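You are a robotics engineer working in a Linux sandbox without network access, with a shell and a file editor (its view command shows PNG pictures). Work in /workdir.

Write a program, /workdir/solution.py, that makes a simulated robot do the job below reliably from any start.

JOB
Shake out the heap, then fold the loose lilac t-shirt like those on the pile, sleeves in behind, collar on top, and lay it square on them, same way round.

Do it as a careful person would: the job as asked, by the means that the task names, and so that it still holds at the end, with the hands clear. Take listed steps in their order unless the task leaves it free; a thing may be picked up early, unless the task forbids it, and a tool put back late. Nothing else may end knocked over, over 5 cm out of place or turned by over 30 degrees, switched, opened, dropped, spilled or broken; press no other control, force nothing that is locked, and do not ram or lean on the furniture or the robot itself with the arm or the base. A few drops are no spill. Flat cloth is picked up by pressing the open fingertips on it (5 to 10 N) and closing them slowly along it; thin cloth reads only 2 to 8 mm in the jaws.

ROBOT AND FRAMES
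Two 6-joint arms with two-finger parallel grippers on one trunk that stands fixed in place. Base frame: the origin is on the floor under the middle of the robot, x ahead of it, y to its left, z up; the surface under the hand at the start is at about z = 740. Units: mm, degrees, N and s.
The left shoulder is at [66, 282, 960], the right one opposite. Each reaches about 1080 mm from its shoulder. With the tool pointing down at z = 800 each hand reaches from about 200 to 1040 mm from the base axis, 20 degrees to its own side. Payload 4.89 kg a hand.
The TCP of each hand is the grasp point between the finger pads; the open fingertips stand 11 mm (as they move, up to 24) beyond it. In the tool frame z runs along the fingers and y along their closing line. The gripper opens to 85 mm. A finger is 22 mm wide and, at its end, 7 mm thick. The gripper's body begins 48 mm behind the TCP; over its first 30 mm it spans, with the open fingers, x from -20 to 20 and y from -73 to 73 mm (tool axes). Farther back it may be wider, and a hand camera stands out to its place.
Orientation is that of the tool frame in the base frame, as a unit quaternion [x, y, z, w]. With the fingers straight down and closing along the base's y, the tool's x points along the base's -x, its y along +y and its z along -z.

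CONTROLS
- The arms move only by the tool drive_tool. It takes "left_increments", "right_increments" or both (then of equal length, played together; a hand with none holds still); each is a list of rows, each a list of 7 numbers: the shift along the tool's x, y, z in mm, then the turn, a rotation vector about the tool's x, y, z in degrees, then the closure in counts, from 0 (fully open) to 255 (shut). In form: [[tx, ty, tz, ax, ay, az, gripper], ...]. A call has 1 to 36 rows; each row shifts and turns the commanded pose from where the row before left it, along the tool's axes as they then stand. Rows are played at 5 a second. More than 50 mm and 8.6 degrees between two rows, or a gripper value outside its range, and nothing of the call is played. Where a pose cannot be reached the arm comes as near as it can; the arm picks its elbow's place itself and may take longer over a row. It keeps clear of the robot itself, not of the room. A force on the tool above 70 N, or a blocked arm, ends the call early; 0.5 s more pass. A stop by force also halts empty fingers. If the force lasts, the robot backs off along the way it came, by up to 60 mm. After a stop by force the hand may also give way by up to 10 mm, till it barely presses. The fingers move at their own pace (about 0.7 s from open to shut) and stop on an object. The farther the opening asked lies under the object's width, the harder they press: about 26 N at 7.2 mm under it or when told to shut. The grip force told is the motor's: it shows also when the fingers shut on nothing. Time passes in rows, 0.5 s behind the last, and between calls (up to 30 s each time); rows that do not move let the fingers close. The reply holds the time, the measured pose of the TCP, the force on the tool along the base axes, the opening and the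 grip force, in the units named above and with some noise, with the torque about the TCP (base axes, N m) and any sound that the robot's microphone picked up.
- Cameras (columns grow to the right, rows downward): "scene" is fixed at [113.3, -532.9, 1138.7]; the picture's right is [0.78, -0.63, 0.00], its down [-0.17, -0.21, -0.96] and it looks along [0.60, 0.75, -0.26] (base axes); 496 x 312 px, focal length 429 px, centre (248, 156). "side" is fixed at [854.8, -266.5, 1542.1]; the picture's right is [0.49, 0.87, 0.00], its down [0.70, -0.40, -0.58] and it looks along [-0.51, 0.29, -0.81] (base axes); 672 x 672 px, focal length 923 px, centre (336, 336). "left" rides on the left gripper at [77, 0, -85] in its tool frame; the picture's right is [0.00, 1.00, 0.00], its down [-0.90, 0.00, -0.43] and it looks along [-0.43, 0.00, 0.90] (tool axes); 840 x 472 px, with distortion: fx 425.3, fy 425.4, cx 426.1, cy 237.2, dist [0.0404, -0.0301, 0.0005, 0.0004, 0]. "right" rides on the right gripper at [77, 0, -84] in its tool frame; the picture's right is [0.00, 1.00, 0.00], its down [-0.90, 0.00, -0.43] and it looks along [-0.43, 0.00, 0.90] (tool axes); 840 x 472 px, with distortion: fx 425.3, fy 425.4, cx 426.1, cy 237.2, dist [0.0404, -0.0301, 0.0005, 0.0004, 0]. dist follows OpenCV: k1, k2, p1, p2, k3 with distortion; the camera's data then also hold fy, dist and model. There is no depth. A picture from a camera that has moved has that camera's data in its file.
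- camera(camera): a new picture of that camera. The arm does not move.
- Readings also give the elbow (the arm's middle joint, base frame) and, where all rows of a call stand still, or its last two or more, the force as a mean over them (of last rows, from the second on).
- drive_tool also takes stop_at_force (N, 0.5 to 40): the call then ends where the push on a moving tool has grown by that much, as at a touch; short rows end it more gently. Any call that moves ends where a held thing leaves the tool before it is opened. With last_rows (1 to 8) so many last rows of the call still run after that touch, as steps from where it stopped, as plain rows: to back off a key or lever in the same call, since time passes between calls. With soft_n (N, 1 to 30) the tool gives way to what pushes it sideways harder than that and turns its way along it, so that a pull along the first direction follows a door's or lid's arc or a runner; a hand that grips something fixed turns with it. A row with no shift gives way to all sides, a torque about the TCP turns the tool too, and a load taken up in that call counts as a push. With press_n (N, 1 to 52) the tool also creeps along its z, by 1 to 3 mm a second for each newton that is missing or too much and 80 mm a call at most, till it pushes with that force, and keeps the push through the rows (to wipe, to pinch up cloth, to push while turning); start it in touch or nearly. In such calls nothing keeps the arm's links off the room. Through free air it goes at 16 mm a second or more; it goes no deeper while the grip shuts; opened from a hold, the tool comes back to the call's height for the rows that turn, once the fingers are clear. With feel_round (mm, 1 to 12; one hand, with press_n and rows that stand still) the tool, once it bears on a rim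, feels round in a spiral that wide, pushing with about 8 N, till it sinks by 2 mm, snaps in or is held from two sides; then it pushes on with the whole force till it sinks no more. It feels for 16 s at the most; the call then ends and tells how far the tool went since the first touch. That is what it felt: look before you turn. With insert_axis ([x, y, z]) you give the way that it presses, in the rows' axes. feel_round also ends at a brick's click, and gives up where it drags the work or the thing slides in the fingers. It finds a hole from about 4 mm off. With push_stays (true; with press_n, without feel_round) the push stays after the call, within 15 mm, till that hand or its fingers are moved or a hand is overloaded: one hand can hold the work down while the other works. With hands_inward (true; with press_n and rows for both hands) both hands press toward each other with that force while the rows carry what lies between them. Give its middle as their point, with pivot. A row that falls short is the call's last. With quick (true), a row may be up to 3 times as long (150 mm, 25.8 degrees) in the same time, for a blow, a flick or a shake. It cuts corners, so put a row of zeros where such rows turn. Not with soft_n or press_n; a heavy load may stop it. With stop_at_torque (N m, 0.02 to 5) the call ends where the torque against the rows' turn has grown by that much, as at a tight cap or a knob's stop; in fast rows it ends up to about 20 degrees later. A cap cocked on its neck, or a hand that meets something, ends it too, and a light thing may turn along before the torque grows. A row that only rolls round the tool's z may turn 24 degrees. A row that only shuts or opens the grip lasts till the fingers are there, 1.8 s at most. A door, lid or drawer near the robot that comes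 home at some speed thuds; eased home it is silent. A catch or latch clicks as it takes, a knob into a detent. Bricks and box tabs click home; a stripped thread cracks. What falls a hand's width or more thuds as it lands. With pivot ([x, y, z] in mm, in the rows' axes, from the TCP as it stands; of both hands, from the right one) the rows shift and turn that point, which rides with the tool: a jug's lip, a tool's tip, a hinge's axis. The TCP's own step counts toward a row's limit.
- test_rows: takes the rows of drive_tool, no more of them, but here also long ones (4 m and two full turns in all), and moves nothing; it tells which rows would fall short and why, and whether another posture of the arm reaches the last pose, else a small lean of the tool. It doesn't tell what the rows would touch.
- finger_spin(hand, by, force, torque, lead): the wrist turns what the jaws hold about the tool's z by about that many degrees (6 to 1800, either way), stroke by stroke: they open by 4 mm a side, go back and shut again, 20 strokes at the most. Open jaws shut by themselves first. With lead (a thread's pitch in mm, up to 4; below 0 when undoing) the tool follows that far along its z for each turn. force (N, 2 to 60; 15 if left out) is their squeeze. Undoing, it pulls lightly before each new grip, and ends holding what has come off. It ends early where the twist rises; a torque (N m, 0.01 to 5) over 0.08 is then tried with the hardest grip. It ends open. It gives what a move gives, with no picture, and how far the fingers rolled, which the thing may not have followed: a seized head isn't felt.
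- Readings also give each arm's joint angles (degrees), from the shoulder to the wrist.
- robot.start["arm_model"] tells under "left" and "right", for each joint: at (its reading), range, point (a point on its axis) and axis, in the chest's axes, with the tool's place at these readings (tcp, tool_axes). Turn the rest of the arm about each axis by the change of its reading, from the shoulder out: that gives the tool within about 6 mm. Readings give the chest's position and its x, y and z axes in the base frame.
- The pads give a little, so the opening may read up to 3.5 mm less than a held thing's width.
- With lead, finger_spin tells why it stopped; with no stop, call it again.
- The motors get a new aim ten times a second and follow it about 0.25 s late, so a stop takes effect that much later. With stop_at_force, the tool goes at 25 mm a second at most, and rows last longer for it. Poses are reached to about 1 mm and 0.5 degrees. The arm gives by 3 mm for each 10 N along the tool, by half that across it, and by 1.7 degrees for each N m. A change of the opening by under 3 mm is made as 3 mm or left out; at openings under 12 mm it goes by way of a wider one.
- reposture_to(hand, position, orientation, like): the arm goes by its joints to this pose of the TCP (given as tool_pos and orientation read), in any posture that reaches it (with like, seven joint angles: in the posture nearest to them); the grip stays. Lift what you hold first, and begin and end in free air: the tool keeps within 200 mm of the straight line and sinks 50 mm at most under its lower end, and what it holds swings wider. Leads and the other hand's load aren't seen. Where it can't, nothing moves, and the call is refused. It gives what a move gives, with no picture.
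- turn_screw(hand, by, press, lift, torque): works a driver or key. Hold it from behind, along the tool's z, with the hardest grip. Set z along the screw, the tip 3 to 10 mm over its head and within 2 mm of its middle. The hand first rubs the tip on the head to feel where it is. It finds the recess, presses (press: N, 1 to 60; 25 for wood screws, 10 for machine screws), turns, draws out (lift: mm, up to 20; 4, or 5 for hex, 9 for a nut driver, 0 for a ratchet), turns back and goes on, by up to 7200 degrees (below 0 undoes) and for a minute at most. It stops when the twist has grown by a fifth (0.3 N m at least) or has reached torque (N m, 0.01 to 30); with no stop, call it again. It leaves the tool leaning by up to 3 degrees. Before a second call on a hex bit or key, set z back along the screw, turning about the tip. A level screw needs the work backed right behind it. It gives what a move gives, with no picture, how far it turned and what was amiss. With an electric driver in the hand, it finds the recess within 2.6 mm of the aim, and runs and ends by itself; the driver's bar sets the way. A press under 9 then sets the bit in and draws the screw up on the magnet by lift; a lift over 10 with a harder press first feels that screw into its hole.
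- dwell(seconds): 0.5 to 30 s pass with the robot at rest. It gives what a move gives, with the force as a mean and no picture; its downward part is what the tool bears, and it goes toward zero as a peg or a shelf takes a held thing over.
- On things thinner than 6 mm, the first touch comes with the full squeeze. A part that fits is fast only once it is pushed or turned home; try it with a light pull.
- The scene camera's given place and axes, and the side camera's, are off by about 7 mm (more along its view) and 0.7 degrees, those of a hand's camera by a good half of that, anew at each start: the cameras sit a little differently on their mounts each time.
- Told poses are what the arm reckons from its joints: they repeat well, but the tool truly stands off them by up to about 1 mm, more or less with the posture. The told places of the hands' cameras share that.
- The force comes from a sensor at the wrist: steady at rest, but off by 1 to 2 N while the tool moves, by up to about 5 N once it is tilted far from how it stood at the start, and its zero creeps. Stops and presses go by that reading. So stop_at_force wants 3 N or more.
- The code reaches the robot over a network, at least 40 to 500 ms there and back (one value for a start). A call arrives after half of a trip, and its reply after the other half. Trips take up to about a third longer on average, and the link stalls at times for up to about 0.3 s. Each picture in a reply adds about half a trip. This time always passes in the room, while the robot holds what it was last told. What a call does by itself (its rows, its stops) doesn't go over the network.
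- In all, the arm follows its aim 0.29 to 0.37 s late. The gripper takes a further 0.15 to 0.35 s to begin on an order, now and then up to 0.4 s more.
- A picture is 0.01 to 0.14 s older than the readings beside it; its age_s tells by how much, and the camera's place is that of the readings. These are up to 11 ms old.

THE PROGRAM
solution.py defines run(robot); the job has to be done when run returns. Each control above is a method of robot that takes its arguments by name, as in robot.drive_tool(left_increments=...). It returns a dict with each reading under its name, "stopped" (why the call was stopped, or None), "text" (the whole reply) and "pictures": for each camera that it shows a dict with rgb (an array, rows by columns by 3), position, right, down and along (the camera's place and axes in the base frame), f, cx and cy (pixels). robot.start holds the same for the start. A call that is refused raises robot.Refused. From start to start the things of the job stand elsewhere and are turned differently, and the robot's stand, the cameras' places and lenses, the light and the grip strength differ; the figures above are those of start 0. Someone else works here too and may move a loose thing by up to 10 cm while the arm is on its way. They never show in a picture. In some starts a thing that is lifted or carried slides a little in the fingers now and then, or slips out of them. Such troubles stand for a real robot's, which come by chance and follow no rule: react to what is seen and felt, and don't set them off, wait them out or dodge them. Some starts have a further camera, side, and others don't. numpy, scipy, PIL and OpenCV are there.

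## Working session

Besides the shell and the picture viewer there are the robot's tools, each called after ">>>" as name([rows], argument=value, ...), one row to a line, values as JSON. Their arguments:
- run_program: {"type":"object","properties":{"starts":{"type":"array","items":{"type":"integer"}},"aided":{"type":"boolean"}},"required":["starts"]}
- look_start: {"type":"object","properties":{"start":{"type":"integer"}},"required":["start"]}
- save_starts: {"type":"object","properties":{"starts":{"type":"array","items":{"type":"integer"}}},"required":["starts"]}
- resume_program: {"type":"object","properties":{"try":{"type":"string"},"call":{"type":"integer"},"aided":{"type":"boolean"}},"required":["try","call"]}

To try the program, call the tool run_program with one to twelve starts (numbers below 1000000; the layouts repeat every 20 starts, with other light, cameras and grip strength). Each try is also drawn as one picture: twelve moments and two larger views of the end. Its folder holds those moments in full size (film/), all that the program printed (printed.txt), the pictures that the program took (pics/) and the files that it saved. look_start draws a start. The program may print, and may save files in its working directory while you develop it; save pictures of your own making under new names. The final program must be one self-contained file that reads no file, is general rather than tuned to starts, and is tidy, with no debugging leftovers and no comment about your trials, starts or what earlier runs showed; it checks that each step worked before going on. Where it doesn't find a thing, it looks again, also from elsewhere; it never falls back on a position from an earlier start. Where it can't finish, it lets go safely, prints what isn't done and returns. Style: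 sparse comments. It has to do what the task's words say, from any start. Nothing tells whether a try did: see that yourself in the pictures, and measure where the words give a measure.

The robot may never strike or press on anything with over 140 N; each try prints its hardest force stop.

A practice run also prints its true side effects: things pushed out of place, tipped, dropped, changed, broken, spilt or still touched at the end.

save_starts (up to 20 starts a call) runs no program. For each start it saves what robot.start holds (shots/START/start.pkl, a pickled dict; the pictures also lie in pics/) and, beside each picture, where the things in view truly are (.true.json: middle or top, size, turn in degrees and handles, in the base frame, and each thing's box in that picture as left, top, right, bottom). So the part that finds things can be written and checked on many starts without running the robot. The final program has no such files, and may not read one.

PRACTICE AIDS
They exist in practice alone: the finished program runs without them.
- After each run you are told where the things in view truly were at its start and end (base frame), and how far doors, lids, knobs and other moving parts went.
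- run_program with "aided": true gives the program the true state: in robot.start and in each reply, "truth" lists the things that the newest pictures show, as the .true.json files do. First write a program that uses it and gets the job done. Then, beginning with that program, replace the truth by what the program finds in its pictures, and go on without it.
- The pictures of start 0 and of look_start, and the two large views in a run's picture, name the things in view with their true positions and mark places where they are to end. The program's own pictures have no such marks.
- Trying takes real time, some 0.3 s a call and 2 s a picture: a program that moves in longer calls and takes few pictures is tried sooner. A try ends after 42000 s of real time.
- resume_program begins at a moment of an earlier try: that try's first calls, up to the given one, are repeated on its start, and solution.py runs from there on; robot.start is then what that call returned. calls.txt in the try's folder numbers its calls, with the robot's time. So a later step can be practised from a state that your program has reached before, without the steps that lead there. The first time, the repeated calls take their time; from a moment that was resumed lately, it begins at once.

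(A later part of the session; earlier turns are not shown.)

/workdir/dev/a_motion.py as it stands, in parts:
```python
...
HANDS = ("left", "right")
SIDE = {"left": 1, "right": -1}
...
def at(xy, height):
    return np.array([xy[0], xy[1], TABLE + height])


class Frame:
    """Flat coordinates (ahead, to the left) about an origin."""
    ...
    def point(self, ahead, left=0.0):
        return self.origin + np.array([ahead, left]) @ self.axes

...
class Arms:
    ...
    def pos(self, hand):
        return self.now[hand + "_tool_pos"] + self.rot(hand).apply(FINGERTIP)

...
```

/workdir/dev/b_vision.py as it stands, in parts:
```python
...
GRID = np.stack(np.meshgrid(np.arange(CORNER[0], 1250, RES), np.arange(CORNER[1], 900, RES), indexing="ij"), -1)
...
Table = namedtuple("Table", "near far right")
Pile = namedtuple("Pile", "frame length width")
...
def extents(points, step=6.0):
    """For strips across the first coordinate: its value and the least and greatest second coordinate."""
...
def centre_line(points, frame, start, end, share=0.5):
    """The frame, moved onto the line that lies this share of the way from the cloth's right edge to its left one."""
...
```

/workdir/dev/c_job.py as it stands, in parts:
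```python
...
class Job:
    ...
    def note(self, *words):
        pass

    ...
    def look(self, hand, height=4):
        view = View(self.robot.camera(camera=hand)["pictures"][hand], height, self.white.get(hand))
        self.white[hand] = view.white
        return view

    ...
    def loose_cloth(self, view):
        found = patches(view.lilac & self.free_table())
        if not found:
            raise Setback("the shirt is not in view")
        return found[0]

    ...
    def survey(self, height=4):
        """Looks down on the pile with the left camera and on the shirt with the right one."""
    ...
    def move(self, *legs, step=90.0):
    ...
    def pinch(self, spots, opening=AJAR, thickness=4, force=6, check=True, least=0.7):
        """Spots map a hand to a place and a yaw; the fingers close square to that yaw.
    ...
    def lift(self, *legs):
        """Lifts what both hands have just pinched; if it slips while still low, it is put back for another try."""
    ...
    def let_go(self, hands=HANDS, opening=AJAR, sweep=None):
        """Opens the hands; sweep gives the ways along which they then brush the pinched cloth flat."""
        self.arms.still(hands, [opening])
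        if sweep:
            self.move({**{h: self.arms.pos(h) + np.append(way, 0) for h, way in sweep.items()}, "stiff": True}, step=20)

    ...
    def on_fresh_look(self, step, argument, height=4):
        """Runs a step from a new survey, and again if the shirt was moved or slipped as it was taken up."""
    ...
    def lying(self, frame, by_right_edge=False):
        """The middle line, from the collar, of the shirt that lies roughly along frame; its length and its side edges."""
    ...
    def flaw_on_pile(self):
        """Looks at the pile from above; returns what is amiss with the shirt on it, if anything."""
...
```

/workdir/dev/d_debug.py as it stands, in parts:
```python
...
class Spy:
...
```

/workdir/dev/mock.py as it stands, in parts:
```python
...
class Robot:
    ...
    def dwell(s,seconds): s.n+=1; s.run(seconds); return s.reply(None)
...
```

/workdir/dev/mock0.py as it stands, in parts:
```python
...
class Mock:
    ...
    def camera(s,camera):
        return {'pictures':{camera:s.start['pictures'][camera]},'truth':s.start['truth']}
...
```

```bash
cd /workdir/dev; cat b_vision.py; ls /workdir/runs | tail -30; ls /workdir/keep
```

```text
RES = 2.0
CORNER = np.array([100.0, -900.0])
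GRID = np.stack(np.meshgrid(np.arange(CORNER[0], 1250, RES), np.arange(CORNER[1], 900, RES), indexing="ij"), -1)
LILAC = np.array([0.10, 0.24])  # log(R/G) and log(B/G) of the cloth, less those of the table
RIB_PERIOD = 12.9

Table = namedtuple("Table", "near far right")
Pile = namedtuple("Pile", "frame length width")
Corner = namedtuple("Corner", "tip inward angle")


def project(pic, points):
    d = points - pic["position"]
    z = np.maximum(d @ pic["along"], 1e-3)
    x, y = np.clip(d @ pic["right"] / z, -9, 9), np.clip(d @ pic["down"] / z, -9, 9)
    k1, k2, p1, p2, k3 = pic.get("dist", np.zeros(5))
    r2 = np.minimum(x * x + y * y, 1.7)
    s = 1 + r2 * (k1 + r2 * (k2 + r2 * k3))
    x, y = x * s + 2 * p1 * x * y + p2 * (r2 + 2 * x * x), y * s + p1 * (r2 + 2 * y * y) + 2 * p2 * x * y
    return np.stack([pic["f"] * x + pic["cx"], pic.get("fy", pic["f"]) * y + pic["cy"]], -1)


def blur(image, mm):
    return cv2.GaussianBlur(image.astype(np.float32), (0, 0), mm / RES)


def disc(mm):
    n = 2 * int(round(mm / RES)) + 1
    return cv2.getStructuringElement(cv2.MORPH_ELLIPSE, (n, n))


def grown(mask, mm):
    return (cv2.dilate if mm > 0 else cv2.erode)(mask.astype(np.uint8), disc(abs(mm))) > 0


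def sample(image, points):
    ij = ((np.asarray(points) - CORNER) / RES).astype(np.float32)
    flat = ij.reshape(-1, ij.shape[-2], 2)
    return cv2.remap(image.astype(np.float32), flat[..., 1], flat[..., 0], cv2.INTER_LINEAR).reshape(ij.shape[:-1])


def patches(mask, least=4000):
    """The connected parts of a mask that cover so many square mm, the largest first."""
    n, labels, stats, _ = cv2.connectedComponentsWithStats(mask.astype(np.uint8))
    order = 1 + np.argsort(-stats[1:, cv2.CC_STAT_AREA])
    return [labels == i for i in order if stats[i, cv2.CC_STAT_AREA] * RES ** 2 >= least]


class View:
    """A hand camera's picture, mapped onto a level plane above the table."""

    def __init__(self, pic, height, white=None):
        uv = project(pic, np.dstack([GRID, np.full(GRID.shape[:2], TABLE + height)])).astype(np.float32)
        pixels_per_cell = RES * pic["f"] / (pic["position"][2] - TABLE)
        rgb = cv2.GaussianBlur(pic["rgb"].astype(np.float32), (0, 0), max(0.3, 0.4 * pixels_per_cell))
        log = np.log(cv2.remap(rgb, uv[..., 0], uv[..., 1], cv2.INTER_LINEAR) + 4)
        self.shade = log.mean(-1)
        tint = blur(log[..., [0, 2]] - log[..., [1]], 2)
        middle = (np.abs(GRID - [680, 100]) < [260, 520]).all(-1) & (self.shade > 3)
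        level = np.percentile(self.shade[middle], 80) if middle.any() else 5.0
        if white is None:
            bright = tint[middle & (self.shade > level - 0.15)]
            white = np.median(bright[bright @ LILAC < np.percentile(bright @ LILAC, 10) + 0.4 * LILAC @ LILAC], 0)
        self.pic, self.white = pic, white
        tint -= white
        self.seen = ~grown(self.shade < level - 1.3, 4)
        lilac = (tint @ LILAC > 0.5 * LILAC @ LILAC) & (tint[..., 0] > -0.02) & (self.shade > level - 1.7)
        self.lilac = grown(grown(lilac, -3), 3)
        self.bare = (norm(tint) < 0.12) & (self.shade > level - 0.6)
        inner = grown(self.lilac, -4).astype(np.float32)
        self.detail = inner * (blur(self.shade, 1.2) - blur(self.shade * inner, 7) / (blur(inner, 7) + 1e-6))

    def ribs(self, centre, radius=50):
        """Heading of the knit's ribs, which run from hem to collar."""
        near = (norm(GRID - centre) < radius) & (self.detail != 0)
        if near.sum() < 60:
            return np.nan
        angles = np.arange(0, 180, 4)
        phase = GRID[near] @ toward(angles + 90) * 2 * np.pi / RIB_PERIOD
        wave = np.abs(np.clip(self.detail[near], -0.04, 0.04) @ np.exp(1j * phase))
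        return angles[wave.argmax()]

    def wrinkles(self, mask):
        """Depth of the shadows that ridges cast within the mask."""
        return np.percentile(np.abs(blur(self.shade, 4) - blur(self.shade, 12))[mask], 98)


def find_table(view):
    top = view.bare | view.lilac
    band = (GRID[0, :, 1] > -380) & (GRID[0, :, 1] < 100)
    rows = GRID[top[:, band].mean(1) > 0.4, 0, 0]
    if len(rows) < 200:
        return None
    band = (GRID[:, 0, 0] > rows[0] + 100) & (GRID[:, 0, 0] < rows[0] + 400)
    columns = GRID[0, top[band].mean(0) > 0.6, 1]
    return Table(rows[0], rows[-1], columns[0])


def extents(points, step=6.0):
    """For strips across the first coordinate: its value and the least and greatest second coordinate."""
    index = ((points[:, 0] - points[:, 0].min()) // step).astype(int)
    low, high = np.full(index.max() + 1, np.inf), np.full(index.max() + 1, -np.inf)
    np.minimum.at(low, index, points[:, 1])
    np.maximum.at(high, index, points[:, 1])
    kept = np.isfinite(low)
    return (points[:, 0].min() + step * (np.nonzero(kept)[0] + 0.5)), low[kept] - RES / 2, high[kept] + RES / 2


def line_through(x, y):
    """Slope and offset of a line that a few stray points do not bend."""
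    i, j = np.triu_indices(len(x), max(1, len(x) // 3))
    slope = np.median((y[j] - y[i]) / (x[j] - x[i]))
    return slope, np.median(y - slope * x)


def centre_line(points, frame, start, end, share=0.5):
    """The frame, moved onto the line that lies this share of the way from the cloth's right edge to its left one."""
    for _ in range(2):
        ahead, low, high = extents(frame.local(points))
        part = (ahead > start) & (ahead < end)
        if part.sum() < 8:
            raise Setback("the shirt is not where it was laid")
        slope, offset = line_through(ahead[part], (low + share * (high - low))[part])
        frame = Frame(frame.point(0, offset), frame.angle + np.degrees(np.arctan(slope)))
    return frame


def find_pile(view):
    """The neat oblong among the lilac patches; its frame stands mid-way along its near edge."""
    found = []
    for patch in patches(view.lilac, 60000):
        points = GRID[patch]
        centre, sides, angle = cv2.minAreaRect(points.astype(np.float32))
        frame = Frame(centre, wrap(angle + 90 * (sides[1] > sides[0]), 180))
        if patch.sum() * RES ** 2 < 0.84 * sides[0] * sides[1] or not 1.15 < max(sides) / min(sides) < 1.55:
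            continue
        frame = centre_line(points, frame, -0.42 * max(sides), 0.3 * max(sides))
        local = frame.local(points)
        ahead, low, high = extents(local)
        width = np.median(high - low)
        across, near, far = extents(local[:, ::-1])
        start = np.median(near[np.abs(across) < 0.4 * width])
        found.append(Pile(Frame(frame.point(start), frame.angle), np.percentile(far, 95) - start, width))
    return max(found, key=lambda pile: pile.frame.origin[1], default=None)


def footprint(pile, margin):
    local = pile.frame.local(GRID) - [pile.length / 2, 0]
    return (np.abs(local) < np.array([pile.length, pile.width]) / 2 + margin).all(-1)


def outline(mask):
    """Points every 2 mm round the mask, counter-clockwise."""
    contours = cv2.findContours((blur(mask, 2) > 0.5).astype(np.uint8), cv2.RETR_EXTERNAL, cv2.CHAIN_APPROX_NONE)[0]
    points = CORNER + RES * max(contours, key=len)[:, 0, ::-1]
    if cv2.contourArea(points.astype(np.float32), True) < 0:
        points = points[::-1]
    points = sum(np.roll(points, k, 0) for k in (-2, -1, 0, 1, 2)) / 5
    way = np.concatenate([[0], np.cumsum(norm(np.diff(points, axis=0)))])
    return np.stack([np.interp(np.arange(0, way[-1], 2), way, points[:, k]) for k in (0, 1)], -1)


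def find_corners(mask):
    """The tips of the mask's outline."""
    points = outline(mask)
    before, after = np.roll(points, 20, 0) - points, np.roll(points, -20, 0) - points
    angles = np.degrees(np.arctan2(after[:, 0] * before[:, 1] - after[:, 1] * before[:, 0],
                                   (after * before).sum(1))) % 360
    return [Corner(points[i], unit(unit(before[i]) + unit(after[i])), angles[i]) for i in np.nonzero(angles < 140)[0]
            if angles[i] == angles[np.arange(i - 18, i + 19) % len(points)].min()]


def into_cloth(mask, place):
    """The way from a place at the cloth's edge toward the bulk of it nearby."""
    near = GRID[mask & (norm(GRID - place) < 70)]
    return unit(near.mean(0) - place) if len(near) else np.zeros(2)


def hem_between(view, mask, start, end):
    """Whether a straight edge as long as the hem runs across the ribs from start to end, the cloth to its left."""
    way = unit(end - start)
    line = np.linspace(start + 50 * way, end - 50 * way, 20)
    inside, outside = (sample(mask, line + side * left_of(way)) > 0.5 for side in (32, -24))
    if not 380 < norm(end - start) < 530 or not inside.all() or outside.any():
        return False
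    return abs(wrap(view.ribs(line.mean(0) + 70 * left_of(way)) - heading(way), 180)) > 62


def shift_between(view, mask, place):
    """How far the cloth round place lies in this view from where the mask has it."""
    i, j = ((place - CORNER) / RES).astype(int)
    half, search = 45, 55
    pad = half + search
    window = np.pad(view.seen * (2.0 * view.lilac - 1), pad)[i + search:i + pad + half, j + search:j + pad + half]
    before = np.pad(2.0 * mask - 1, pad, constant_values=-1)[i:i + 2 * pad, j:j + 2 * pad]
    if np.abs(window).mean() < 0.2:
        return np.zeros(2)
    fit = cv2.matchTemplate(before.astype(np.float32), window.astype(np.float32), cv2.TM_CCORR) / np.abs(window).sum()
    shifts = RES * (search - np.stack(np.indices(fit.shape), -1))
    return shifts.reshape(-1, 2)[np.argmax(fit - 0.002 * norm(shifts))]


def neckline(view, frame):
    """Contrast of the front's deep collar band, and how far to the side it lies; the frame points from the collar to the hem."""
    turn = np.radians(np.linspace(-62, 62, 42))
    shade = blur(view.shade, 1.5)
    shifts = np.stack(np.meshgrid(np.arange(-24, 25, 3), np.arange(-32, 33, 4)), -1).reshape(-1, 1, 2)
    fits = []
    for half_width in (70, 80, 90):
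        for lean in (-12, 0, 12):
            axes = Frame(frame.origin, frame.angle + lean).axes
            rings = [sample(shade, frame.origin + (shifts + np.stack(
                [10 + (88 + d) * np.cos(turn), (half_width + d) * np.sin(turn)], -1)) @ axes)
                for d in (-15, -10, -5, 6, 11, 16)]
            step = (np.mean(rings[3:], 0) - np.mean(rings[:3], 0)).reshape(-1, 7, 6).mean(-1)
            contrast = np.sort(step, axis=1)[:, 1]
            fits.append((contrast.max(), (shifts[contrast.argmax(), 0] + [60, 0]) @ axes @ frame.axes[1]))
    return max(fits)


016_start3
016_start4
016_start7
017_start0
017_start11
017_start13
017_start17
017_start5
017_start8
018_start20
018_start26
018_start27
018_start32
018_start33
018_start36
019_start0
019_start1
019_start2
020_start22
020_start35
020_start38
020_start46
020_start47
020_start56
021_start41
021_start44
021_start49
021_start50
021_start59
021_start76
020_start22
020_start35
020_start38
020_start46
020_start47
020_start56
021_start41
021_start44
021_start49
021_start50
021_start59
021_start76
```

```bash
cd /workdir/dev; cat fin.py; python3 fin.py ../runs/021_start* ; ls ../runs/021_start59; 
```

```text
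import sys, glob, re, json, numpy as np, cv2
from o1 import *
def pile_truth(layout):
    j=json.load(open(sorted(glob.glob(f'/workdir/shots/{layout}/pics/*true.json'))[0]))
    best=None
    for f in glob.glob(f'/workdir/shots/{layout}/pics/*true.json'):
        j=json.load(open(f)); 
        for t in (j if isinstance(j,list) else j.get('things',j.get('truth'))):
            if t['name'].startswith('folded'):
                c=t.get('middle') or t.get('centre')
                if best is None or c[2]>best[0][2]: best=(c,t)
    return best
def top(f,fr,z,res=1.0,L=480,W=400):
    box=L==480
    p=load(f)
    A,B=np.meshgrid(np.arange(L/2,-L/2,-res),np.arange(W/2,-W/2,-res),indexing='ij')
    P=fr.origin+np.dstack([A,B])@fr.axes
    uv=project(p,np.dstack([P,np.full(A.shape,z)])).astype(np.float32)
    im=cv2.remap(np.ascontiguousarray(p['rgb'][...,::-1]),uv[...,0],uv[...,1],cv2.INTER_CUBIC)
    g=im.astype(np.float32); im=np.clip((g-g.mean())*1.8+150,0,255).astype(np.uint8)
    for m,col in ((0,(0,200,0)),(15,(0,200,255)),(25,(0,0,255)))*box:
        l,w=186+m,143+m
        for s in (-1,1):
            im[int((L/2+s*l)/res),int((W/2-w)/res):int((W/2+w)/res):3]=col
            im[int((L/2-l)/res):int((L/2+l)/res):3,int((W/2+s*w)/res)]=col
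    im[::8,int(W/2/res)]=(255,0,0)
    return im
if __name__=='__main__':
    tiles=[]
    for d in sys.argv[1:]:
        s=int(d.split('start')[-1].strip('/')); c,t=pile_truth(s%20)
        txt=open(d+'/printed.txt').read()
        m=re.findall(r'inspect .*? \[([-\d. ]+)\] ([-\d.e]+) (\d+) (\d+)',txt)
        if m:
            o=np.array(m[-1][0].split(),float); fr=Frame(o,float(m[-1][1])); fr=Frame(fr.point(float(m[-1][2])/2),fr.angle)
            print(s,'true',c,t.get('turn',t.get('turned')),'seen',fr.origin.round(),fr.angle, 'seen in true frame',fr.local(np.array(c)).round())
        ang=[v for k,v in t.items() if 'turn' in k or 'yaw' in k][0]+90
        fr=Frame(c[:2],ang)
        for f in sorted(glob.glob(d+'/pics/*_left.png')):
            p=load(f)
            if abs(p['position'][2]-1319)<12 and norm(p['position'][:2]-np.array(c[:2])+[212,0])<40:
                im=top(f,fr,798); cv2.putText(im,str(s)+' '+f[-12:-9],(4,16),0,0.6,(0,0,0),2); tiles.append(im)
    while len(tiles)%3: tiles.append(np.zeros_like(tiles[0]))
    cv2.imwrite('m.png',np.vstack([np.hstack(tiles[i:i+3]) for i in range(0,len(tiles),3)]))
41 true [536.0, 338.0, 769.0] None seen [539. 340.] 6.14 seen in true frame [-4. -2.]
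44 true [520.0, 510.0, 769.0] None seen [514. 511.] -0.434 seen in true frame [ 6. -1.]
49 true [531.0, 342.0, 769.0] None seen [524. 345.] -13.5 seen in true frame [ 7. -1.]
50 true [511.0, 352.0, 769.0] None seen [505. 352.] -2.25 seen in true frame [6. 1.]
76 true [711.0, 471.0, 769.0] None seen [701. 477.] 7.28 seen in true frame [ 9. -7.]
calls.txt
film
film.png
pics
printed.txt
solution.py
```

View /workdir/dev/m.png

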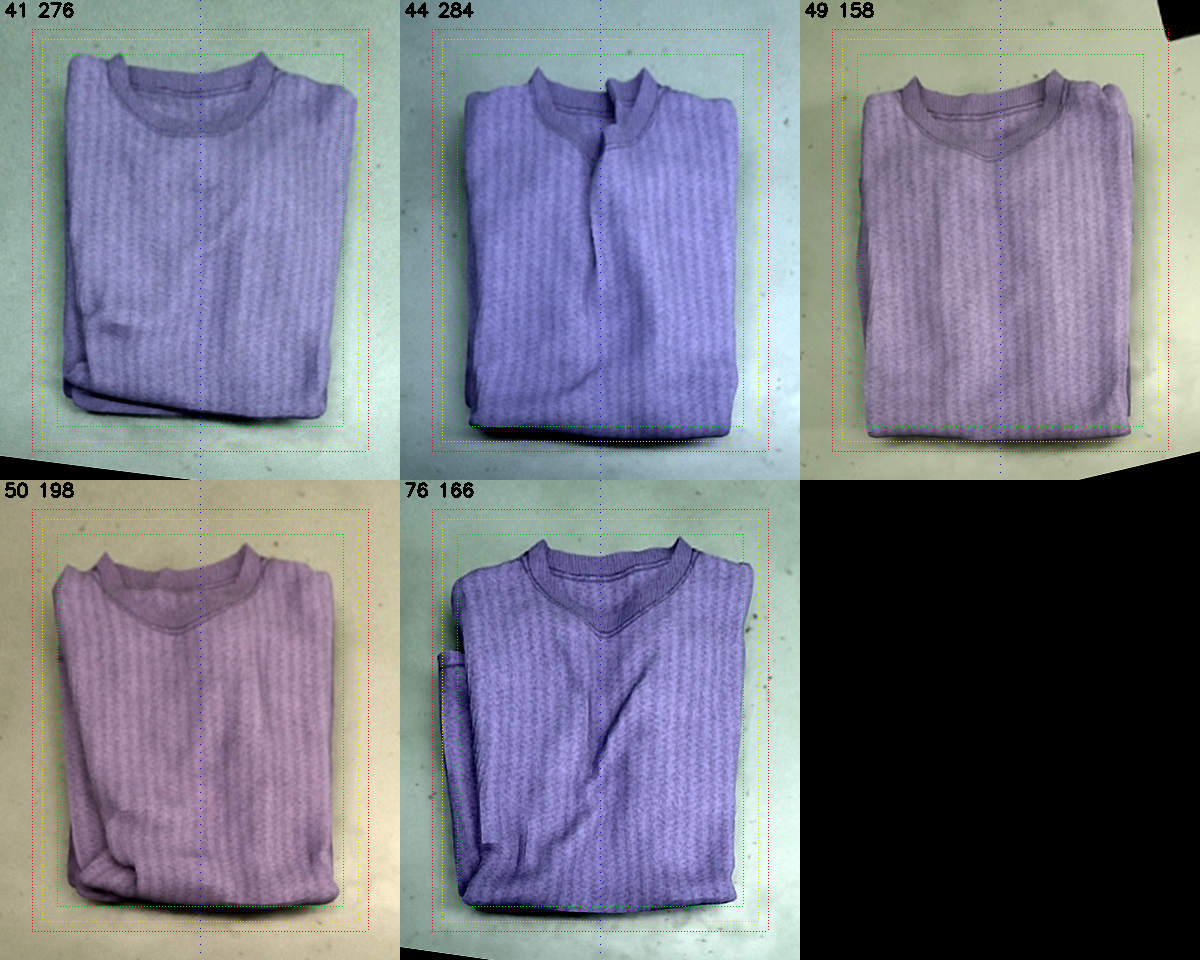

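```bash
cd /workdir/dev; cat fin5.py; python3 fin5.py ../runs/021_start50 ../runs/021_start41 ../runs/021_start59 ../runs/021_start49; cat ../runs/021_start50/printed.txt | cut -c1-260 | tail -50
```

```text
from fin import *
def seq(d):
    """strip view, lift view, packet view of the last fold_across"""
    L=[(f,load(f)) for f in sorted(glob.glob(d+'/pics/*_left.png'))]
    lifts=[f for f,p in L if 1215<p['position'][2]<1255 and p['position'][1]<300 and abs(p['right'][0])>0.9]
    R=[f for f in sorted(glob.glob(d+'/pics/*_right.png')) if load(f)['position'][2]>1400]
    out=[]
    for l in lifts:
        n=l.split('/')[-1]
        b=[f for f in R if f.split('/')[-1]<n][-1]; a=[f for f in R if f.split('/')[-1]>n][0]
        out.append((b,l,a))
    return out
def enh(im):
    g=im.astype(np.float32); m=np.median(g[g[...,0]-g[...,1]>15].reshape(-1,3).mean(1)) if (g[...,0]-g[...,1]>15).any() else 128
    return np.clip((g/m-1)*260+140,0,255).astype(np.uint8)
if __name__=='__main__':
  cols=[]
  for d in sys.argv[1:]:
    for b,l,a in seq(d):
        v=View(load(b),8); p=min(patches(v.lilac,40000),key=lambda m:GRID[m][:,1].mean()); pts=GRID[p]
        fr=centre_line(pts,Frame(pts.mean(0),0),-260,260)
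        ims=[top(b,fr,748,1.6,740,340)]
        ims.append(top(l,Frame(fr.point(-60),fr.angle),748,1.6,400,340))
        ims.append(top(a,Frame(fr.point(10),fr.angle),756,1.6,440,340))
        im=np.vstack(ims); cv2.putText(im,d.split('start')[-1],(2,14),0,0.5,(0,0,255),2); cols.append(im)
  cv2.imwrite('m.png',np.hstack(cols))
82 t175 r5955 survey | truth [[925, -70, 752], [936, -344, 751], [364, -362, 742], [365, -137, 759]] neck [277.0, -149.0, 745.0] open 0.68 top 783.0
82 t175 r5955 half [ 264.7 -146.8] 2.94 [116.1 116.3] [-70. 117. 116. 115. 116. 117. 116. 117. 118. 117. 110. 105.] [ -86. -227. -283. -263. -244. -238. -237. -238. -237. -238. -239. -236.]
84 t180 r5967 shift right [10. 0.]
86 t184 r6110 pressed {r:3.3 l:0.6} | l [ 398. -414. 748.] gap 42.0 grip 1 F [-1.3 -0.7 3.4] r [ 934. -338. 748.] gap 42.4 grip 0 F [-1.4 -0.9 2.3]
87 t186 r6193 pressed {r:3.3 l:0.6} | l [ 399. -415. 748.] gap 42.0 grip 0 F [-2.4 -0.3 5.1] r [ 935. -339. 747.] gap 42.4 grip 0 F [-1.8 -1. 4.2]
88 t189 r6266 pressed {r:3.3 l:0.6} | l [ 399. -415. 748.] gap 42.0 grip 1 F [-2.6 -0.5 4.9] r [ 935. -338. 747.] gap 42.4 grip 0 F [-1.7 -1.7 5.3]
89 t191 r6332 pressed {r:3.3 l:0.6} | l [ 399. -415. 748.] gap 42.0 grip 0 F [-2.3 -0.2 5.2] r [ 935. -338. 747.] gap 42.4 grip 0 F [-1.4 -1.5 5.2]
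90 t197 r6614 closing | l [ 399. -415. 750.] gap 14.4 grip 2 F [-0.9 -0.3 6.6] r [ 934. -338. 748.] gap 11.6 grip 1 F [-1.9 -1.8 4.7]
91 t203 r6913 pinched | l [ 399. -414. 750.] gap 6.4 grip 15 F [-0.5 -0.8 7.2] r [ 934. -338. 749.] gap 4.0 grip 7 F [-2.9 -1.3 4.3]
97 t214 r7432 survey | truth [[926, -76, 759], [922, -166, 765], [354, -190, 758], [365, -136, 759]] neck [278.0, -147.0, 746.0] open 0.49 top 783.0
97 t214 r7432 strip right 338 6.53 [-44. 133. 130. 131. 130. 131. 129. 130. 131. 130. 125. 119.] [ -62. -111. -110. -118. -123. -128. -131. -130. -130. -129. -126. -123.]
97 t214 r7432 strip right 338 6.53 [-44. 133. 130. 131. 130. 131. 129. 130. 131. 130. 125. 119.] [ -62. -111. -110. -118. -123. -128. -131. -130. -130. -129. -126. -123.]
99 t217 r7442 shift left [0. 0.]
100 t217 r7445 shift right [2. 2.]
102 t221 r7562 pressed {l:0.1 r:0.2} | l [291. -55. 742.] gap 48.4 grip 0 F [-0.6 0.3 3.4] r [ 297. -244. 742.] gap 48.4 grip 0 F [-1. 1.4 1.8]
103 t223 r7688 pressed {l:0.1 r:0.2} | l [291. -55. 741.] gap 48.4 grip 1 F [-1. 0.4 5.3] r [ 298. -244. 741.] gap 48.8 grip 1 F [-0.8 1.1 4.9]
104 t225 r7864 closing | l [291. -56. 744.] gap 13.2 grip 5 F [ 0. -0.4 6.2] r [ 297. -245. 745.] gap 15.2 grip 3 F [-0.1 0.7 4.6]
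105 t231 r8201 pinched | l [290. -56. 745.] gap 4.0 grip 29 F [-1. 0. 5.6] r [ 297. -245. 745.] gap 7.6 grip 10 F [0. 0.5 6.4]
109 t236 r8440 FAKE SLIP lift left False
111 t239 r8570 again
114 t242 r8608 survey | truth [[912, -64, 759], [912, -169, 763], [341, -203, 758], [350, -127, 759]] neck [261.0, -151.0, 742.0] open 0.5 top 782.0
116 t245 r8616 shift left [0. 2.]
117 t245 r8618 shift right [2. 2.]
119 t249 r8712 pressed {l:0.4 r:0.5} | l [273. -57. 742.] gap 48.4 grip 0 F [-1. 0.9 4. ] r [ 295. -252. 742.] gap 48.0 grip 1 F [-1.5 0.4 4.3]
120 t251 r8819 closing | l [273. -58. 745.] gap 12.4 grip 4 F [-0.3 -0.2 6. ] r [ 296. -252. 745.] gap 14.0 grip 3 F [1. 1.2 6.3]
121 t256 r9139 pinched | l [273. -58. 745.] gap 6.8 grip 11 F [0.3 0. 6.9] r [ 295. -252. 745.] gap 6.8 grip 8 F [-0.8 1.8 5.6]
123 t259 r9292 across 671 34.6 451 517 -13 | l [ 336. -49. 1128.] gap 6.4 grip 9 F [-0.3 -0.8 0.1] r [ 335. -258. 1127.] gap 4.4 grip 28 F [-0.2 1.5 -1.1]
129 t270 r9698 survey | truth [[726, -107, 750], [720, -195, 749], [721, -247, 748], [663, -93, 749]] neck [807.0, -133.0, 742.0] open 0.28 top 793.0
129 t270 r9698 packet 353 0.1 [ 59. 132. 134. 135. 134. 135. 132. 133. 122. 127. 88.] [ -55. -138. -135. -134. -134. -133. -132. -133. -116. -121. -62.] [11. 5. 2. -1. -4. -6. -3. 2. 11. 34.]
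131 t273 r9710 shift left [2. 4.]
132 t273 r9712 shift right [4. 2.]
134 t278 r9864 pressed {l:0.8 r:1.2} | l [479. -65. 743.] gap 60.8 grip 2 F [-0.5 -0.3 6.1] r [ 483. -247. 743.] gap 60.4 grip 1 F [-0.8 1.6 4.9]
135 t280 r9973 closing | l [480. -65. 749.] gap 14.8 grip 4 F [0.2 0.4 7.4] r [ 482. -247. 748.] gap 14.4 grip 5 F [-2. 1.5 7.9]
136 t282 r10078 pinched | l [480. -65. 749.] gap 6.8 grip 21 F [ 0. -1.3 7.3] r [ 483. -247. 748.] gap 7.6 grip 17 F [-0.2 2.8 7.6]
140 t287 r10344 FAKE SLIP lift right False
142 t290 r10460 again
145 t293 r10515 survey | truth [[711, -107, 751], [706, -194, 749], [706, -247, 751], [648, -93, 749]] neck [790.0, -132.0, 742.0] open 0.27 top 790.0
145 t293 r10515 packet 347 0.101 [ 46. 130. 132. 133. 135. 132. 132. 133. 127. 127.] [-132. -134. -132. -133. -133. -134. -132. -133. -117. -121.] [ 4. -0. 0. -1. -3. -3. 2. 10. 18. 119.]
147 t296 r10523 shift left [2. 4.]
148 t296 r10526 shift right [4. 2.]
150 t300 r10627 pressed {l:0.7 r:0.1} | l [476. -64. 743.] gap 60.8 grip 2 F [0. 0.6 5.9] r [ 469. -241. 743.] gap 60.4 grip 1 F [-1.4 0.6 3.5]
151 t302 r10710 pressed {l:0.7 r:0.1} | l [476. -64. 743.] gap 60.8 grip 2 F [0.1 1.3 7. ] r [ 469. -241. 742.] gap 61.2 grip 2 F [0.2 0.1 6.5]
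152 t305 r10885 closing | l [477. -64. 748.] gap 15.6 grip 5 F [ 1.5 -1.3 8.3] r [ 469. -241. 748.] gap 14.0 grip 3 F [0.2 1.4 8.8]
153 t307 r11016 pinched | l [476. -64. 748.] gap 8.0 grip 28 F [ 0. -0.7 7. ] r [ 469. -241. 748.] gap 8.0 grip 29 F [-0.1 1.5 7.8]
156 t313 r11351 hanging {l:[30.4 87.8] r:[ 21. -88.9]} 347 0 0 [4. 4.] | l [ 763. 426. 1147.] gap 7.6 grip 27 F [-0.5 -1.1 -0.1] r [ 744. 251. 1145.] gap 7.6 grip 28 F [-0.7 -0.3 1.5]
158 t316 r11469 scene
160 t319 r11579 landed | l [368. 442. 797.] gap 7.6 grip 27 F [ 0.9 -0.6 0.4] r [352. 265. 797.] gap 7.6 grip 28 F [0.7 0.9 2.2]
164 t324 r11696 inspect [[ 3.3 -4.7] [ 3.8 8.3]] 0.114 -32 0.0644 [329. 358.5] -2.25 353 278 | truth [[593, 391, 788], [572, 339, 797], [599, 283, 783], [597, 338, 786]] neck [673.0, 373.0, 781.0] open 0.28 top 827.0 corners [[350.0, 474.0, 799.0], [329.0, 222
164 t324 r11696 scene
Not done: the shirt does not lie neatly folded on the pile (its collar does not show in the middle).
```

View /workdir/dev/m.png

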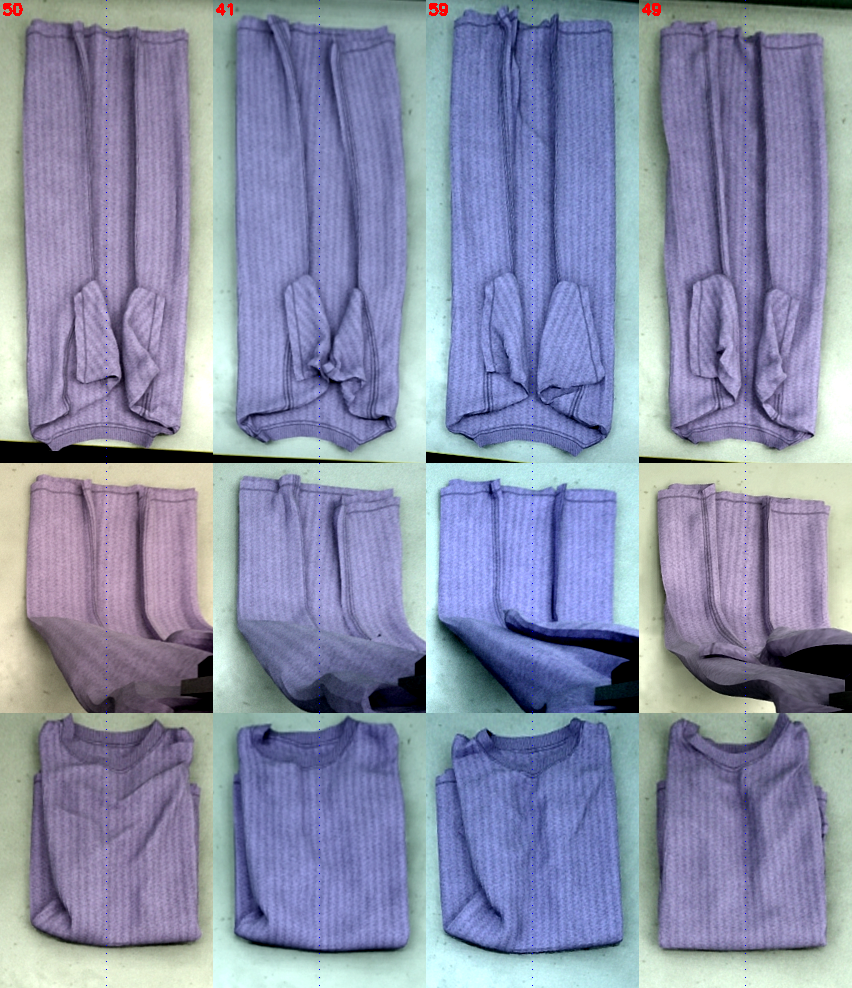

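```bash
cd /workdir/dev; cut -c1-230 ../runs/021_start59/printed.txt | grep -v -e pressed -e closing | head -60; sed -n 86,104p ../runs/021_start59/calls.txt | cut -c1-200; grep -h across ../runs/02*/printed.txt ../runs/018*/printed.txt | cut -c1-150
```

```text
layout 19 {'slips': [('plan', 'left', 1)]} Table(near=np.float64(310.0), far=np.float64(1066.0), right=np.float64(-418.0)) [539.8 491.7] -11.624111055276863 354.4080053636199 276.3913836810343
6 t7 r30 survey | truth [[660, 65, 744], [556, 39, 742], [647, 183, 752], [635, -2, 741]] neck [457.0, 89.0, 745.0] open 0.12 top 884.0
6 t7 r30 corners [(471 48 137) (542 -33 129) (707 20 120) (648 203 104) (489 155 107)] 0
6 t7 r30 tip [630. 204.]
11 t22 r441 pinched | r [623. 181. 744.] gap 5.9 grip 27 F [-1.4 -0.7 7.1]
15 t35 r1080 trail [533.6 -16.9] 819 | truth [[531, -17, 758], [554, -352, 741], [598, -538, 1058], [610, -235, 741]] neck [569.0, -536.0, 766.0] open 0.23 top 1077.0
20 t51 r1788 pinched | l [535. -37. 742.] gap 5.5 grip 5 F [0. 0. 6.] r [ 589. -541. 1051.] gap 5.5 grip 27 F [ 0.8 -0.1 -0.3]
22 t56 r2009 taut 704 0.75
23 t58 r2088 taut 736 1.75
24 t60 r2172 taut 768 3.35
31 t76 r2670 survey | truth [[414, 252, 748], [677, -84, 749], [386, -530, 770], [792, -23, 741]] neck [686.0, -376.0, 742.0] open 0.61 top 788.0
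31 t76 r2670 corners [(400 -547 96) (655 -446 134) (762 -331 125) (811 0 108) (703 20 124) (420 253 55)] 0
33 t80 r2681 shift left [-10. -4.]
34 t80 r2685 shift right [-8. 12.]
38 t95 r3207 pinched | l [787. -14. 742.] gap 4.0 grip 11 F [ 0.1 -0.1 5.4] r [ 396. -515. 744.] gap 4.8 grip 40 F [0.6 0.7 5.7]
40 t100 r3402 taut 673 1.05
41 t102 r3458 taut 705 3.15
48 t117 r4084 survey | truth [[854, 160, 742], [858, -315, 742], [346, -451, 764], [374, 237, 754]] neck [462.0, -124.0, 746.0] open 0.76 top 778.0
48 t117 r4084 corners [(360 -464 64) (458 -394 126) (868 -311 115) (870 159 87) (470 189 109) (373 257 59)] 1
50 t122 r4098 shift left [-12. -2.]
51 t122 r4102 shift right [-14. 6.]
55 t137 r4748 pinched | l [845. 145. 742.] gap 2.0 grip 40 F [-0.5 0.3 6.9] r [ 840. -292. 743.] gap 4.4 grip 6 F [-0.3 0.7 7.1]
57 t142 r4951 taut 454 1
58 t144 r5009 taut 486 3.7
59 t147 r5118 hem hold 460 11 | truth [[854, 160, 742], [858, -315, 742], [346, -451, 764], [374, 237, 754]] neck [462.0, -124.0, 746.0] open 0.76 top 778.0
66 t163 r5580 survey | truth [[987, 218, 742], [1004, -267, 747], [445, -296, 741], [446, 189, 747]] neck [339.0, -60.0, 742.0] open 0.92 top 769.0
66 t163 r5580 flat [337.6 -50. ] 1.74 671 0.023 [ 67. 217. 290. 284. 280. 242. 240. 241. 243. 243. 243. 251.] [ -95. -233. -305. -286. -272. -242. -240. -240. -242. -243. -243. -243.]
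68 t169 r5594 shift left [-18. 0.]
73 t181 r5891 pinched | l [961. 203. 748.] gap 2.0 grip 40 F [-0.6 -1.3 4.8] r [424. 231. 750.] gap 2.9 grip 40 F [ 2.2 -2.3 6.6]
79 t193 r6284 survey | truth [[986, 55, 761], [1004, -240, 748], [453, -291, 741], [442, 1, 753]] neck [334.0, -55.0, 742.0] open 0.7 top 774.0
79 t193 r6284 half [329. -43.4] 3.4 [119.1 132.3] [ 63. 120. 120. 118. 121. 123. 126. 126. 129. 131. 129. 128.] [ -96. -229. -309. -294. -280. -244. -241. -241. -242. -242. -241. -241.]
81 t198 r6297 shift right [-10. -2.]
85 t211 r6770 pinched | l [ 448. -333. 749.] gap 2.0 grip 40 F [-0.1 0.2 5.6] r [ 982. -232. 749.] gap 4.0 grip 9 F [0.7 1.5 6.4]
91 t222 r7174 survey | truth [[983, 63, 762], [993, -31, 763], [434, -146, 757], [443, -5, 753]] neck [334.0, -60.0, 742.0] open 0.51 top 775.0
91 t222 r7174 strip left 62 5.53 [-51. 141. 138. 135. 131. 132. 131. 131. 132. 133. 129. 126.] [ -73. -125. -126. -128. -129. -130. -132. -131. -132. -132. -129. -128.]
91 t222 r7174 strip left 62 5.4 [-51. 141. 138. 135. 131. 132. 131. 131. 132. 133. 129. 126.] [ -73. -125. -127. -128. -129. -130. -132. -131. -132. -132. -129. -128.]
93 t226 r7187 shift left [-4. 0.]
94 t226 r7192 shift right [-6. 6.]
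98 t241 r7932 pinched | l [354. 46. 744.] gap 5.3 grip 7 F [ 1.1 -0.3 4.8] r [ 364. -164. 744.] gap 4.0 grip 40 F [1.3 1.1 5.7]
100 t244 r8149 across 689 36.8 458 507 1.18 | l [ 388. 58. 1127.] gap 4.4 grip 4 F [ 0.9 -1.3 -0.4] r [ 428. -162. 1127.] gap 4.0 grip 40 F [ 0.5 2.1 -0.6]
106 t256 r8619 survey | truth [[794, 51, 748], [804, -49, 749], [768, -117, 749], [709, 73, 750]] neck [861.0, -1.0, 742.0] open 0.28 top 791.0
106 t256 r8619 packet 360 0.111 [ 50. 138. 144. 144. 144. 144. 144. 142. 138. 114. -72.] [ -98. -144. -144. -144. -144. -144. -144. -142. -140. -138. -123.] [ 8. 3. -0. -2. -3. -3. -0. 7. 18. 31.]
108 t261 r8629 shift left [-4. 4.]
109 t261 r8632 shift right [-10. 8.]
113 t271 r9013 pinched | l [540. 57. 746.] gap 7.3 grip 23 F [ 0.4 -1.4 8.5] r [ 552. -137. 749.] gap 7.7 grip 28 F [0.9 1.8 8. ]
118 t282 r9679 FAKE SLIP plan left False
118 t282 r9679 setback fake slip | l [ 819. 528. 1184.] gap 0.0 grip 32 F [ 0. -0.3 -0.3] r [ 759. 343. 1160.] gap 6.8 grip 25 F [ 2.4 -1.5 -1. ]
124 t301 r10424 trail [ 718.7 -405.7] 480 | truth [[605, -428, 729], [605, -546, 778], [606, -544, 801], [699, -415, 745]] neck [624.0, -620.0, 743.0] open 0.12 top 1073.0
133 t321 r11050 pinched | r [ 715. -423. 748.] gap 3.3 grip 40 F [ 2.5 -3.1 7.7]
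137 t335 r11456 trail [704.5 -59.1] 788 | truth [[646, -373, 742], [687, -91, 742], [522, -192, 749], [583, -539, 1049]] neck [571.0, -479.0, 742.0] open 0.28 top 1059.0
142 t348 r11775 pinched | l [696. -78. 742.] gap 6.8 grip 22 F [-0.9 0.5 6.1] r [ 588. -538. 1050.] gap 3.3 grip 40 F [ 3.1 -0.1 -0.8]
144 t354 r11945 taut 704 0.75
145 t356 r11994 taut 736 2.85
152 t372 r12358 survey | truth [[729, -56, 759], [426, 245, 756], [792, 49, 741], [423, -420, 763]] neck [682.0, -309.0, 742.0] open 0.55 top 777.0
152 t372 r12358 corners [(409 -454 95) (655 -368 134) (744 -264 135) (802 76 99) (671 94 128) (426 291 59)] 0
154 t377 r12370 shift left [-12. -2.]
155 t377 r12373 shift right [-10. 14.]
159 t393 r12802 pinched | l [776. 58. 742.] gap 3.3 grip 40 F [-1.4 0.9 5.8] r [ 410. -424. 744.] gap 7.7 grip 10 F [0.6 0.6 5.9]
161 t398 r12976 taut 643 1.45
162 t400 r13018 taut 675 3.9
86 214.2 s drive_tool
87 216.7 s drive_tool
88 218.2 s drive_tool
89 221.7 s drive_tool
90 222.1 s camera
91 223.0 s camera
92 225.8 s drive_tool
93 226.3 s camera
94 227.1 s camera
95 229.4 s drive_tool
96 231.2 s drive_tool
97 234.7 s drive_tool
98 240.8 s drive_tool
99 243.9 s drive_tool
100 244.4 s camera
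101 248.4 s drive_tool
102 250.2 s drive_tool
103 251.6 s drive_tool
104 255.9 s drive_tool
103 t233 r6189 across 692 36.5 449 493 6.45 | l [ 384. 48. 1127.] gap 3.3 grip 21 F [ 0.4 -1.7 -0.5] r [ 413. -182. 1127.] gap 6.4 grip 12 F [ 0. 1.4 
102 t246 r6631 across 689 34.1 453 506 5.71 | l [ 390. 95. 1130.] gap 3.2 grip 5 F [-0.1 -1. -2. ] r [ 417. -139. 1131.] gap 3.8 grip 4 F [-0.9 1.6 -0
104 t240 r6525 across 685 36 449 497 27.5 | l [ 366. 75. 1125.] gap 2.7 grip 43 F [ 0.5 -0.9 -1.3] r [ 417. -156. 1126.] gap 2.4 grip 44 F [-0.5 1.3 -
106 t223 r6255 across 681 34.7 445 506 24.6 | l [ 340. 14. 1131.] gap 4.4 grip 6 F [-0.2 -1.9 0.1] r [ 373. -218. 1131.] gap 4.4 grip 7 F [ 0.2 2.1 -0
103 t213 r6052 across 681 34.2 447 507 22.8 | l [ 400. 102. 1130.] gap 4.0 grip 15 F [-0.1 -1. -1.3] r [ 422. -122. 1131.] gap 3.1 grip 24 F [ 0.2 0.6
208 t514 r15399 across 673 35.9 449 511 -3.93 | l [ 355. -72. 1126.] gap 6.8 grip 3 F [-0.5 -1.9 -1.2] r [ 362. -288. 1126.] gap 6.4 grip 3 F [-0.2 0.
217 t509 r15096 across 682 35 439 497 -0.335 | l [ 343. 62. 1129.] gap 4.8 grip 4 F [ 0.9 -1.6 -0.9] r [ 353. -164. 1130.] gap 3.9 grip 34 F [ 0.1 1.6
103 t248 r8766 across 661 28.5 444 518 1.34 | l [ 348. -70. 1130.] gap 4.1 grip 29 F [ 0.7 -1.2 1.3] r [ 363. -273. 1131.] gap 4.3 grip 30 F [ 0.2 1.1
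123 t259 r9292 across 671 34.6 451 517 -13 | l [ 336. -49. 1128.] gap 6.4 grip 9 F [-0.3 -0.8 0.1] r [ 335. -258. 1127.] gap 4.4 grip 28 F [-0.2 1.5 -
100 t244 r8149 across 689 36.8 458 507 1.18 | l [ 388. 58. 1127.] gap 4.4 grip 4 F [ 0.9 -1.3 -0.4] r [ 428. -162. 1127.] gap 4.0 grip 40 F [ 0.5 2.1 
112 t237 r8345 across 661 42 458 526 1.26 | l [ 493. 87. 1121.] gap 4.1 grip 20 F [ 0.8 -1.7 -0.7] r [ 527. -152. 1120.] gap 6.0 grip 2 F [ 0.2 0.9 -0
113 t236 r7040 across 664 42.8 458 526 -11.3 | l [ 377. 54. 1121.] gap 3.6 grip 24 F [ 0. -1.1 -0.4] r [ 376. -189. 1121.] gap 6.8 grip 6 F [-0.1 0.9 
112 t212 r6798 across 676 34.8 449 517 16.4 | l [ 380. 30. 1132.] gap 3.2 grip 32 F [ 0.2 -0.9 -1.2] r [ 400. -214. 1132.] gap 4.5 grip 32 F [ 0.4 0.7
102 t217 r6661 across 690 40.8 461 510 -20 | l [ 364. 117. 1125.] gap 3.5 grip 11 F [ 0.1 -1.2 -0.9] r [ 343. -149. 1127.] gap 3.5 grip 32 F [ 0.3 0.8
```

```bash
cd /workdir/dev; cp e_var.py e_var_021.py; cat > x_base.py <<'EOF'


def snap(job, tag, cams=('scene', 'left', 'right')):
    for c in cams:
        try:
            job.robot.camera(camera=c)
        except job.robot.Refused:
            pass
    job.note('snap', tag)


def fold_across(self, frame):
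    frame, length, _ = self.lying(frame)
    frame = centre_line(GRID[self.shirt], frame, 60, length - 60)
    local = frame.local(GRID[self.shirt])
    ahead, low, high = extents(local)
    hem = np.median(extents(local[np.abs(local[:, 1]) < 120][:, ::-1])[2])
    part, spots = (ahead > 55) & (ahead < 110), {}
    for h, out in zip(HANDS, (np.median(high[part]) - V['inset'], np.median(low[part]) + V['inset'])):
        seam = np.percentile(local[np.abs(local[:, 1] - out) < 10, 0], 0.5)
        spots[h] = frame.point(seam + 14, out), frame.angle - 90 * SIDE[h]
    frame = Frame(frame.origin + self.pinch(spots, 48, thickness=7), frame.angle)
    held = {h: frame.local(self.arms.pos(h)) for h in HANDS}
    tab, centre = np.mean(list(held.values()), 0)
    size = self.pile.length + 22
    top = size - tab
    self.note('held', held, frame.origin, frame.angle)

    def hands(ahead, height, aside=0.0, spread=V['spread']):
        return {h: at(frame.point(ahead + (tab - a) * V['lead'], left + aside + SIDE[h] * spread), height + SIDE[h] * V['dz'] * min(1, height / 200)) for h, (a, left) in held.items()}

    back = min(tab + 10, 300 - frame.origin[0])
    self.lift(hands(tab + 10, 70, spread=0), hands(back, V['h1']))
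    snap(self, 'low', ('scene', 'left'))
    guess = back + 540
    self.move(hands(guess - hem + size - 10, top - 15), step=49)
    snap(self, 'peak', ('scene', 'right'))
    local = frame.local(GRID[self.loose_cloth(self.look("left", 6))])
    drawn = np.median(extents(local[np.abs(local[:, 1]) < 100][:, ::-1])[2])
    ahead, low, high = extents(local)
    aside = np.clip(np.median((low + high)[np.abs(ahead - drawn + 70) < 45]) / 2 - centre, -35, 35)
    end = drawn + 2 * size + 22 - hem - tab
    self.note("across", hem, tab, guess, drawn, end, aside)
    self.move(hands(end - top, top + 12), hands(end - 60, 85, aside), hands(end, 26, aside), step=50)
    self.let_go(opening=40, sweep={h: 30 * frame.axes[0] for h in HANDS})
    return frame


Job.fold_across = fold_across
V = dict(inset=25, spread=8.0, lead=1, dz=0, h1=200, pile=False)


def run(robot):
    spy = Spy(robot)
    spy.start = robot.dwell(seconds=0.5)
    job = Job(spy)
    job.table = Table(310.0, 1066.0, -418.0)
    f = Frame((539.8, 491.7), -11.624)
    job.pile = Pile(Frame(f.point(-177.2), f.angle), 354.4, 276.4)
    job.middle, job.may_shift = -50.0, np.inf
    frame = job.on_fresh_look(job.fold_across, Frame((329, -43.4), 3.4), 8)
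    job.survey(18)
    snap(job, 'packet', ('scene',))
    if V['pile']:
        job.on_fresh_look(job.onto_pile, frame, 18)
        print(job.flaw_on_pile())
EOF
cat a_motion.py b_vision.py c_job.py d_debug.py x_base.py > ../solution.py; cd ..; python3 -c "import solution"; python3 -m pyflakes solution.py 2>/dev/null | head; grep -n "import\|sol" dev/g1.py | head -20
```

```text
1:import sys, os, time
3:import mock, numpy as np
4:from go import load
10:m=load('/workdir/dev/sol.py')
26:import cv2; cv2.imwrite('tops.png',np.hstack([cv2.resize(t,None,fx=.55,fy=.55,interpolation=cv2.INTER_AREA) for t in tops[1:]])[...,::-1]); r.top('end.png'); print('END',seed,'sim',round(r.t),'awake',round(r.awake),'real',round(time.time()-t),'warnings',len(r.warn))
```

>>> resume_program(try="021_start59", call=91, aided=true)

```text
start 59: the program ran to its end; ended at 268 s after 25 calls; force stops 0; side effects: none; picture: runs/022_start59/film.png
truly, at the start (base frame, mm): lilac t-shirt middle [566.0, 57.0, 784.0], its own corners (two of the hem, then the upper outer ends) [[660.0, 65.0, 744.0], [556.0, 39.0, 742.0], [647.0, 183.0, 752.0], [635.0, -2.0, 741.0]], the middle of its top edge [457.0, 89.0, 745.0], 12% lying open; folded lilac t-shirt middle [544.0, 487.0, 769.0], turned -101.0 degrees; folded lilac t-shirt middle [559.0, 489.0, 749.0], turned -103.0 degrees
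truly, at the end (base frame, mm): lilac t-shirt middle [740.0, -11.0, 754.0], its own corners (two of the hem, then the upper outer ends) [[844.0, 67.0, 748.0], [861.0, -27.0, 749.0], [817.0, -105.0, 750.0], [776.0, 76.0, 753.0]], the middle of its top edge [918.0, 20.0, 742.0], 29% lying open
layout 19 None Table(near=310.0, far=1066.0, right=-418.0) [539.9 491.9] -11.618193372782923 354.15071661011194 276.76633518597174
3 t226 r4276 survey | truth [[983, 63, 762], [993, -31, 763], [434, -146, 757], [443, -5, 753]] neck [334.0, -60.0, 742.0] open 0.51 top 775.0
5 t230 r4285 shift left [-2. 0.]
6 t230 r4287 shift right [-6. 6.]
8 t236 r4337 pressed {l:-0.7 r:-0.4} | l [355. 48. 741.] gap 48.4 grip 1 F [0. 1. 6.1] r [ 363. -163. 742.] gap 48.4 grip 1 F [ 0.5 -0.1 4.5]
9 t239 r4445 closing | l [355. 47. 744.] gap 14.1 grip 3 F [ 1. -0.7 7. ] r [ 363. -163. 745.] gap 11.7 grip 3 F [0.3 1.5 8.2]
10 t246 r4664 pinched | l [355. 47. 744.] gap 5.5 grip 7 F [-1. 0.5 5.9] r [ 363. -164. 745.] gap 4.0 grip 40 F [1.5 1.8 6.4]
10 t246 r4664 held {l:[ 43.9 108.8] r:[ 28.1 -101.7]} [323.9 -65.7] 6.45
13 t248 r4788 snap low
16 t252 r4899 snap peak
17 t252 r4914 across 689 36 516 513 563 12.6 | l [ 495. 72. 1066.] gap 3.3 grip 40 F [ 0.3 -1.9 -0.2] r [ 536. -151. 1065.] gap 4.0 grip 40 F [-0.2 2.7 -0.9]
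23 t265 r5164 survey | truth [[844, 67, 748], [861, -27, 749], [817, -105, 750], [776, 76, 753]] neck [918.0, 20.0, 742.0] open 0.29 top 793.0
24 t265 r5168 snap packet
```

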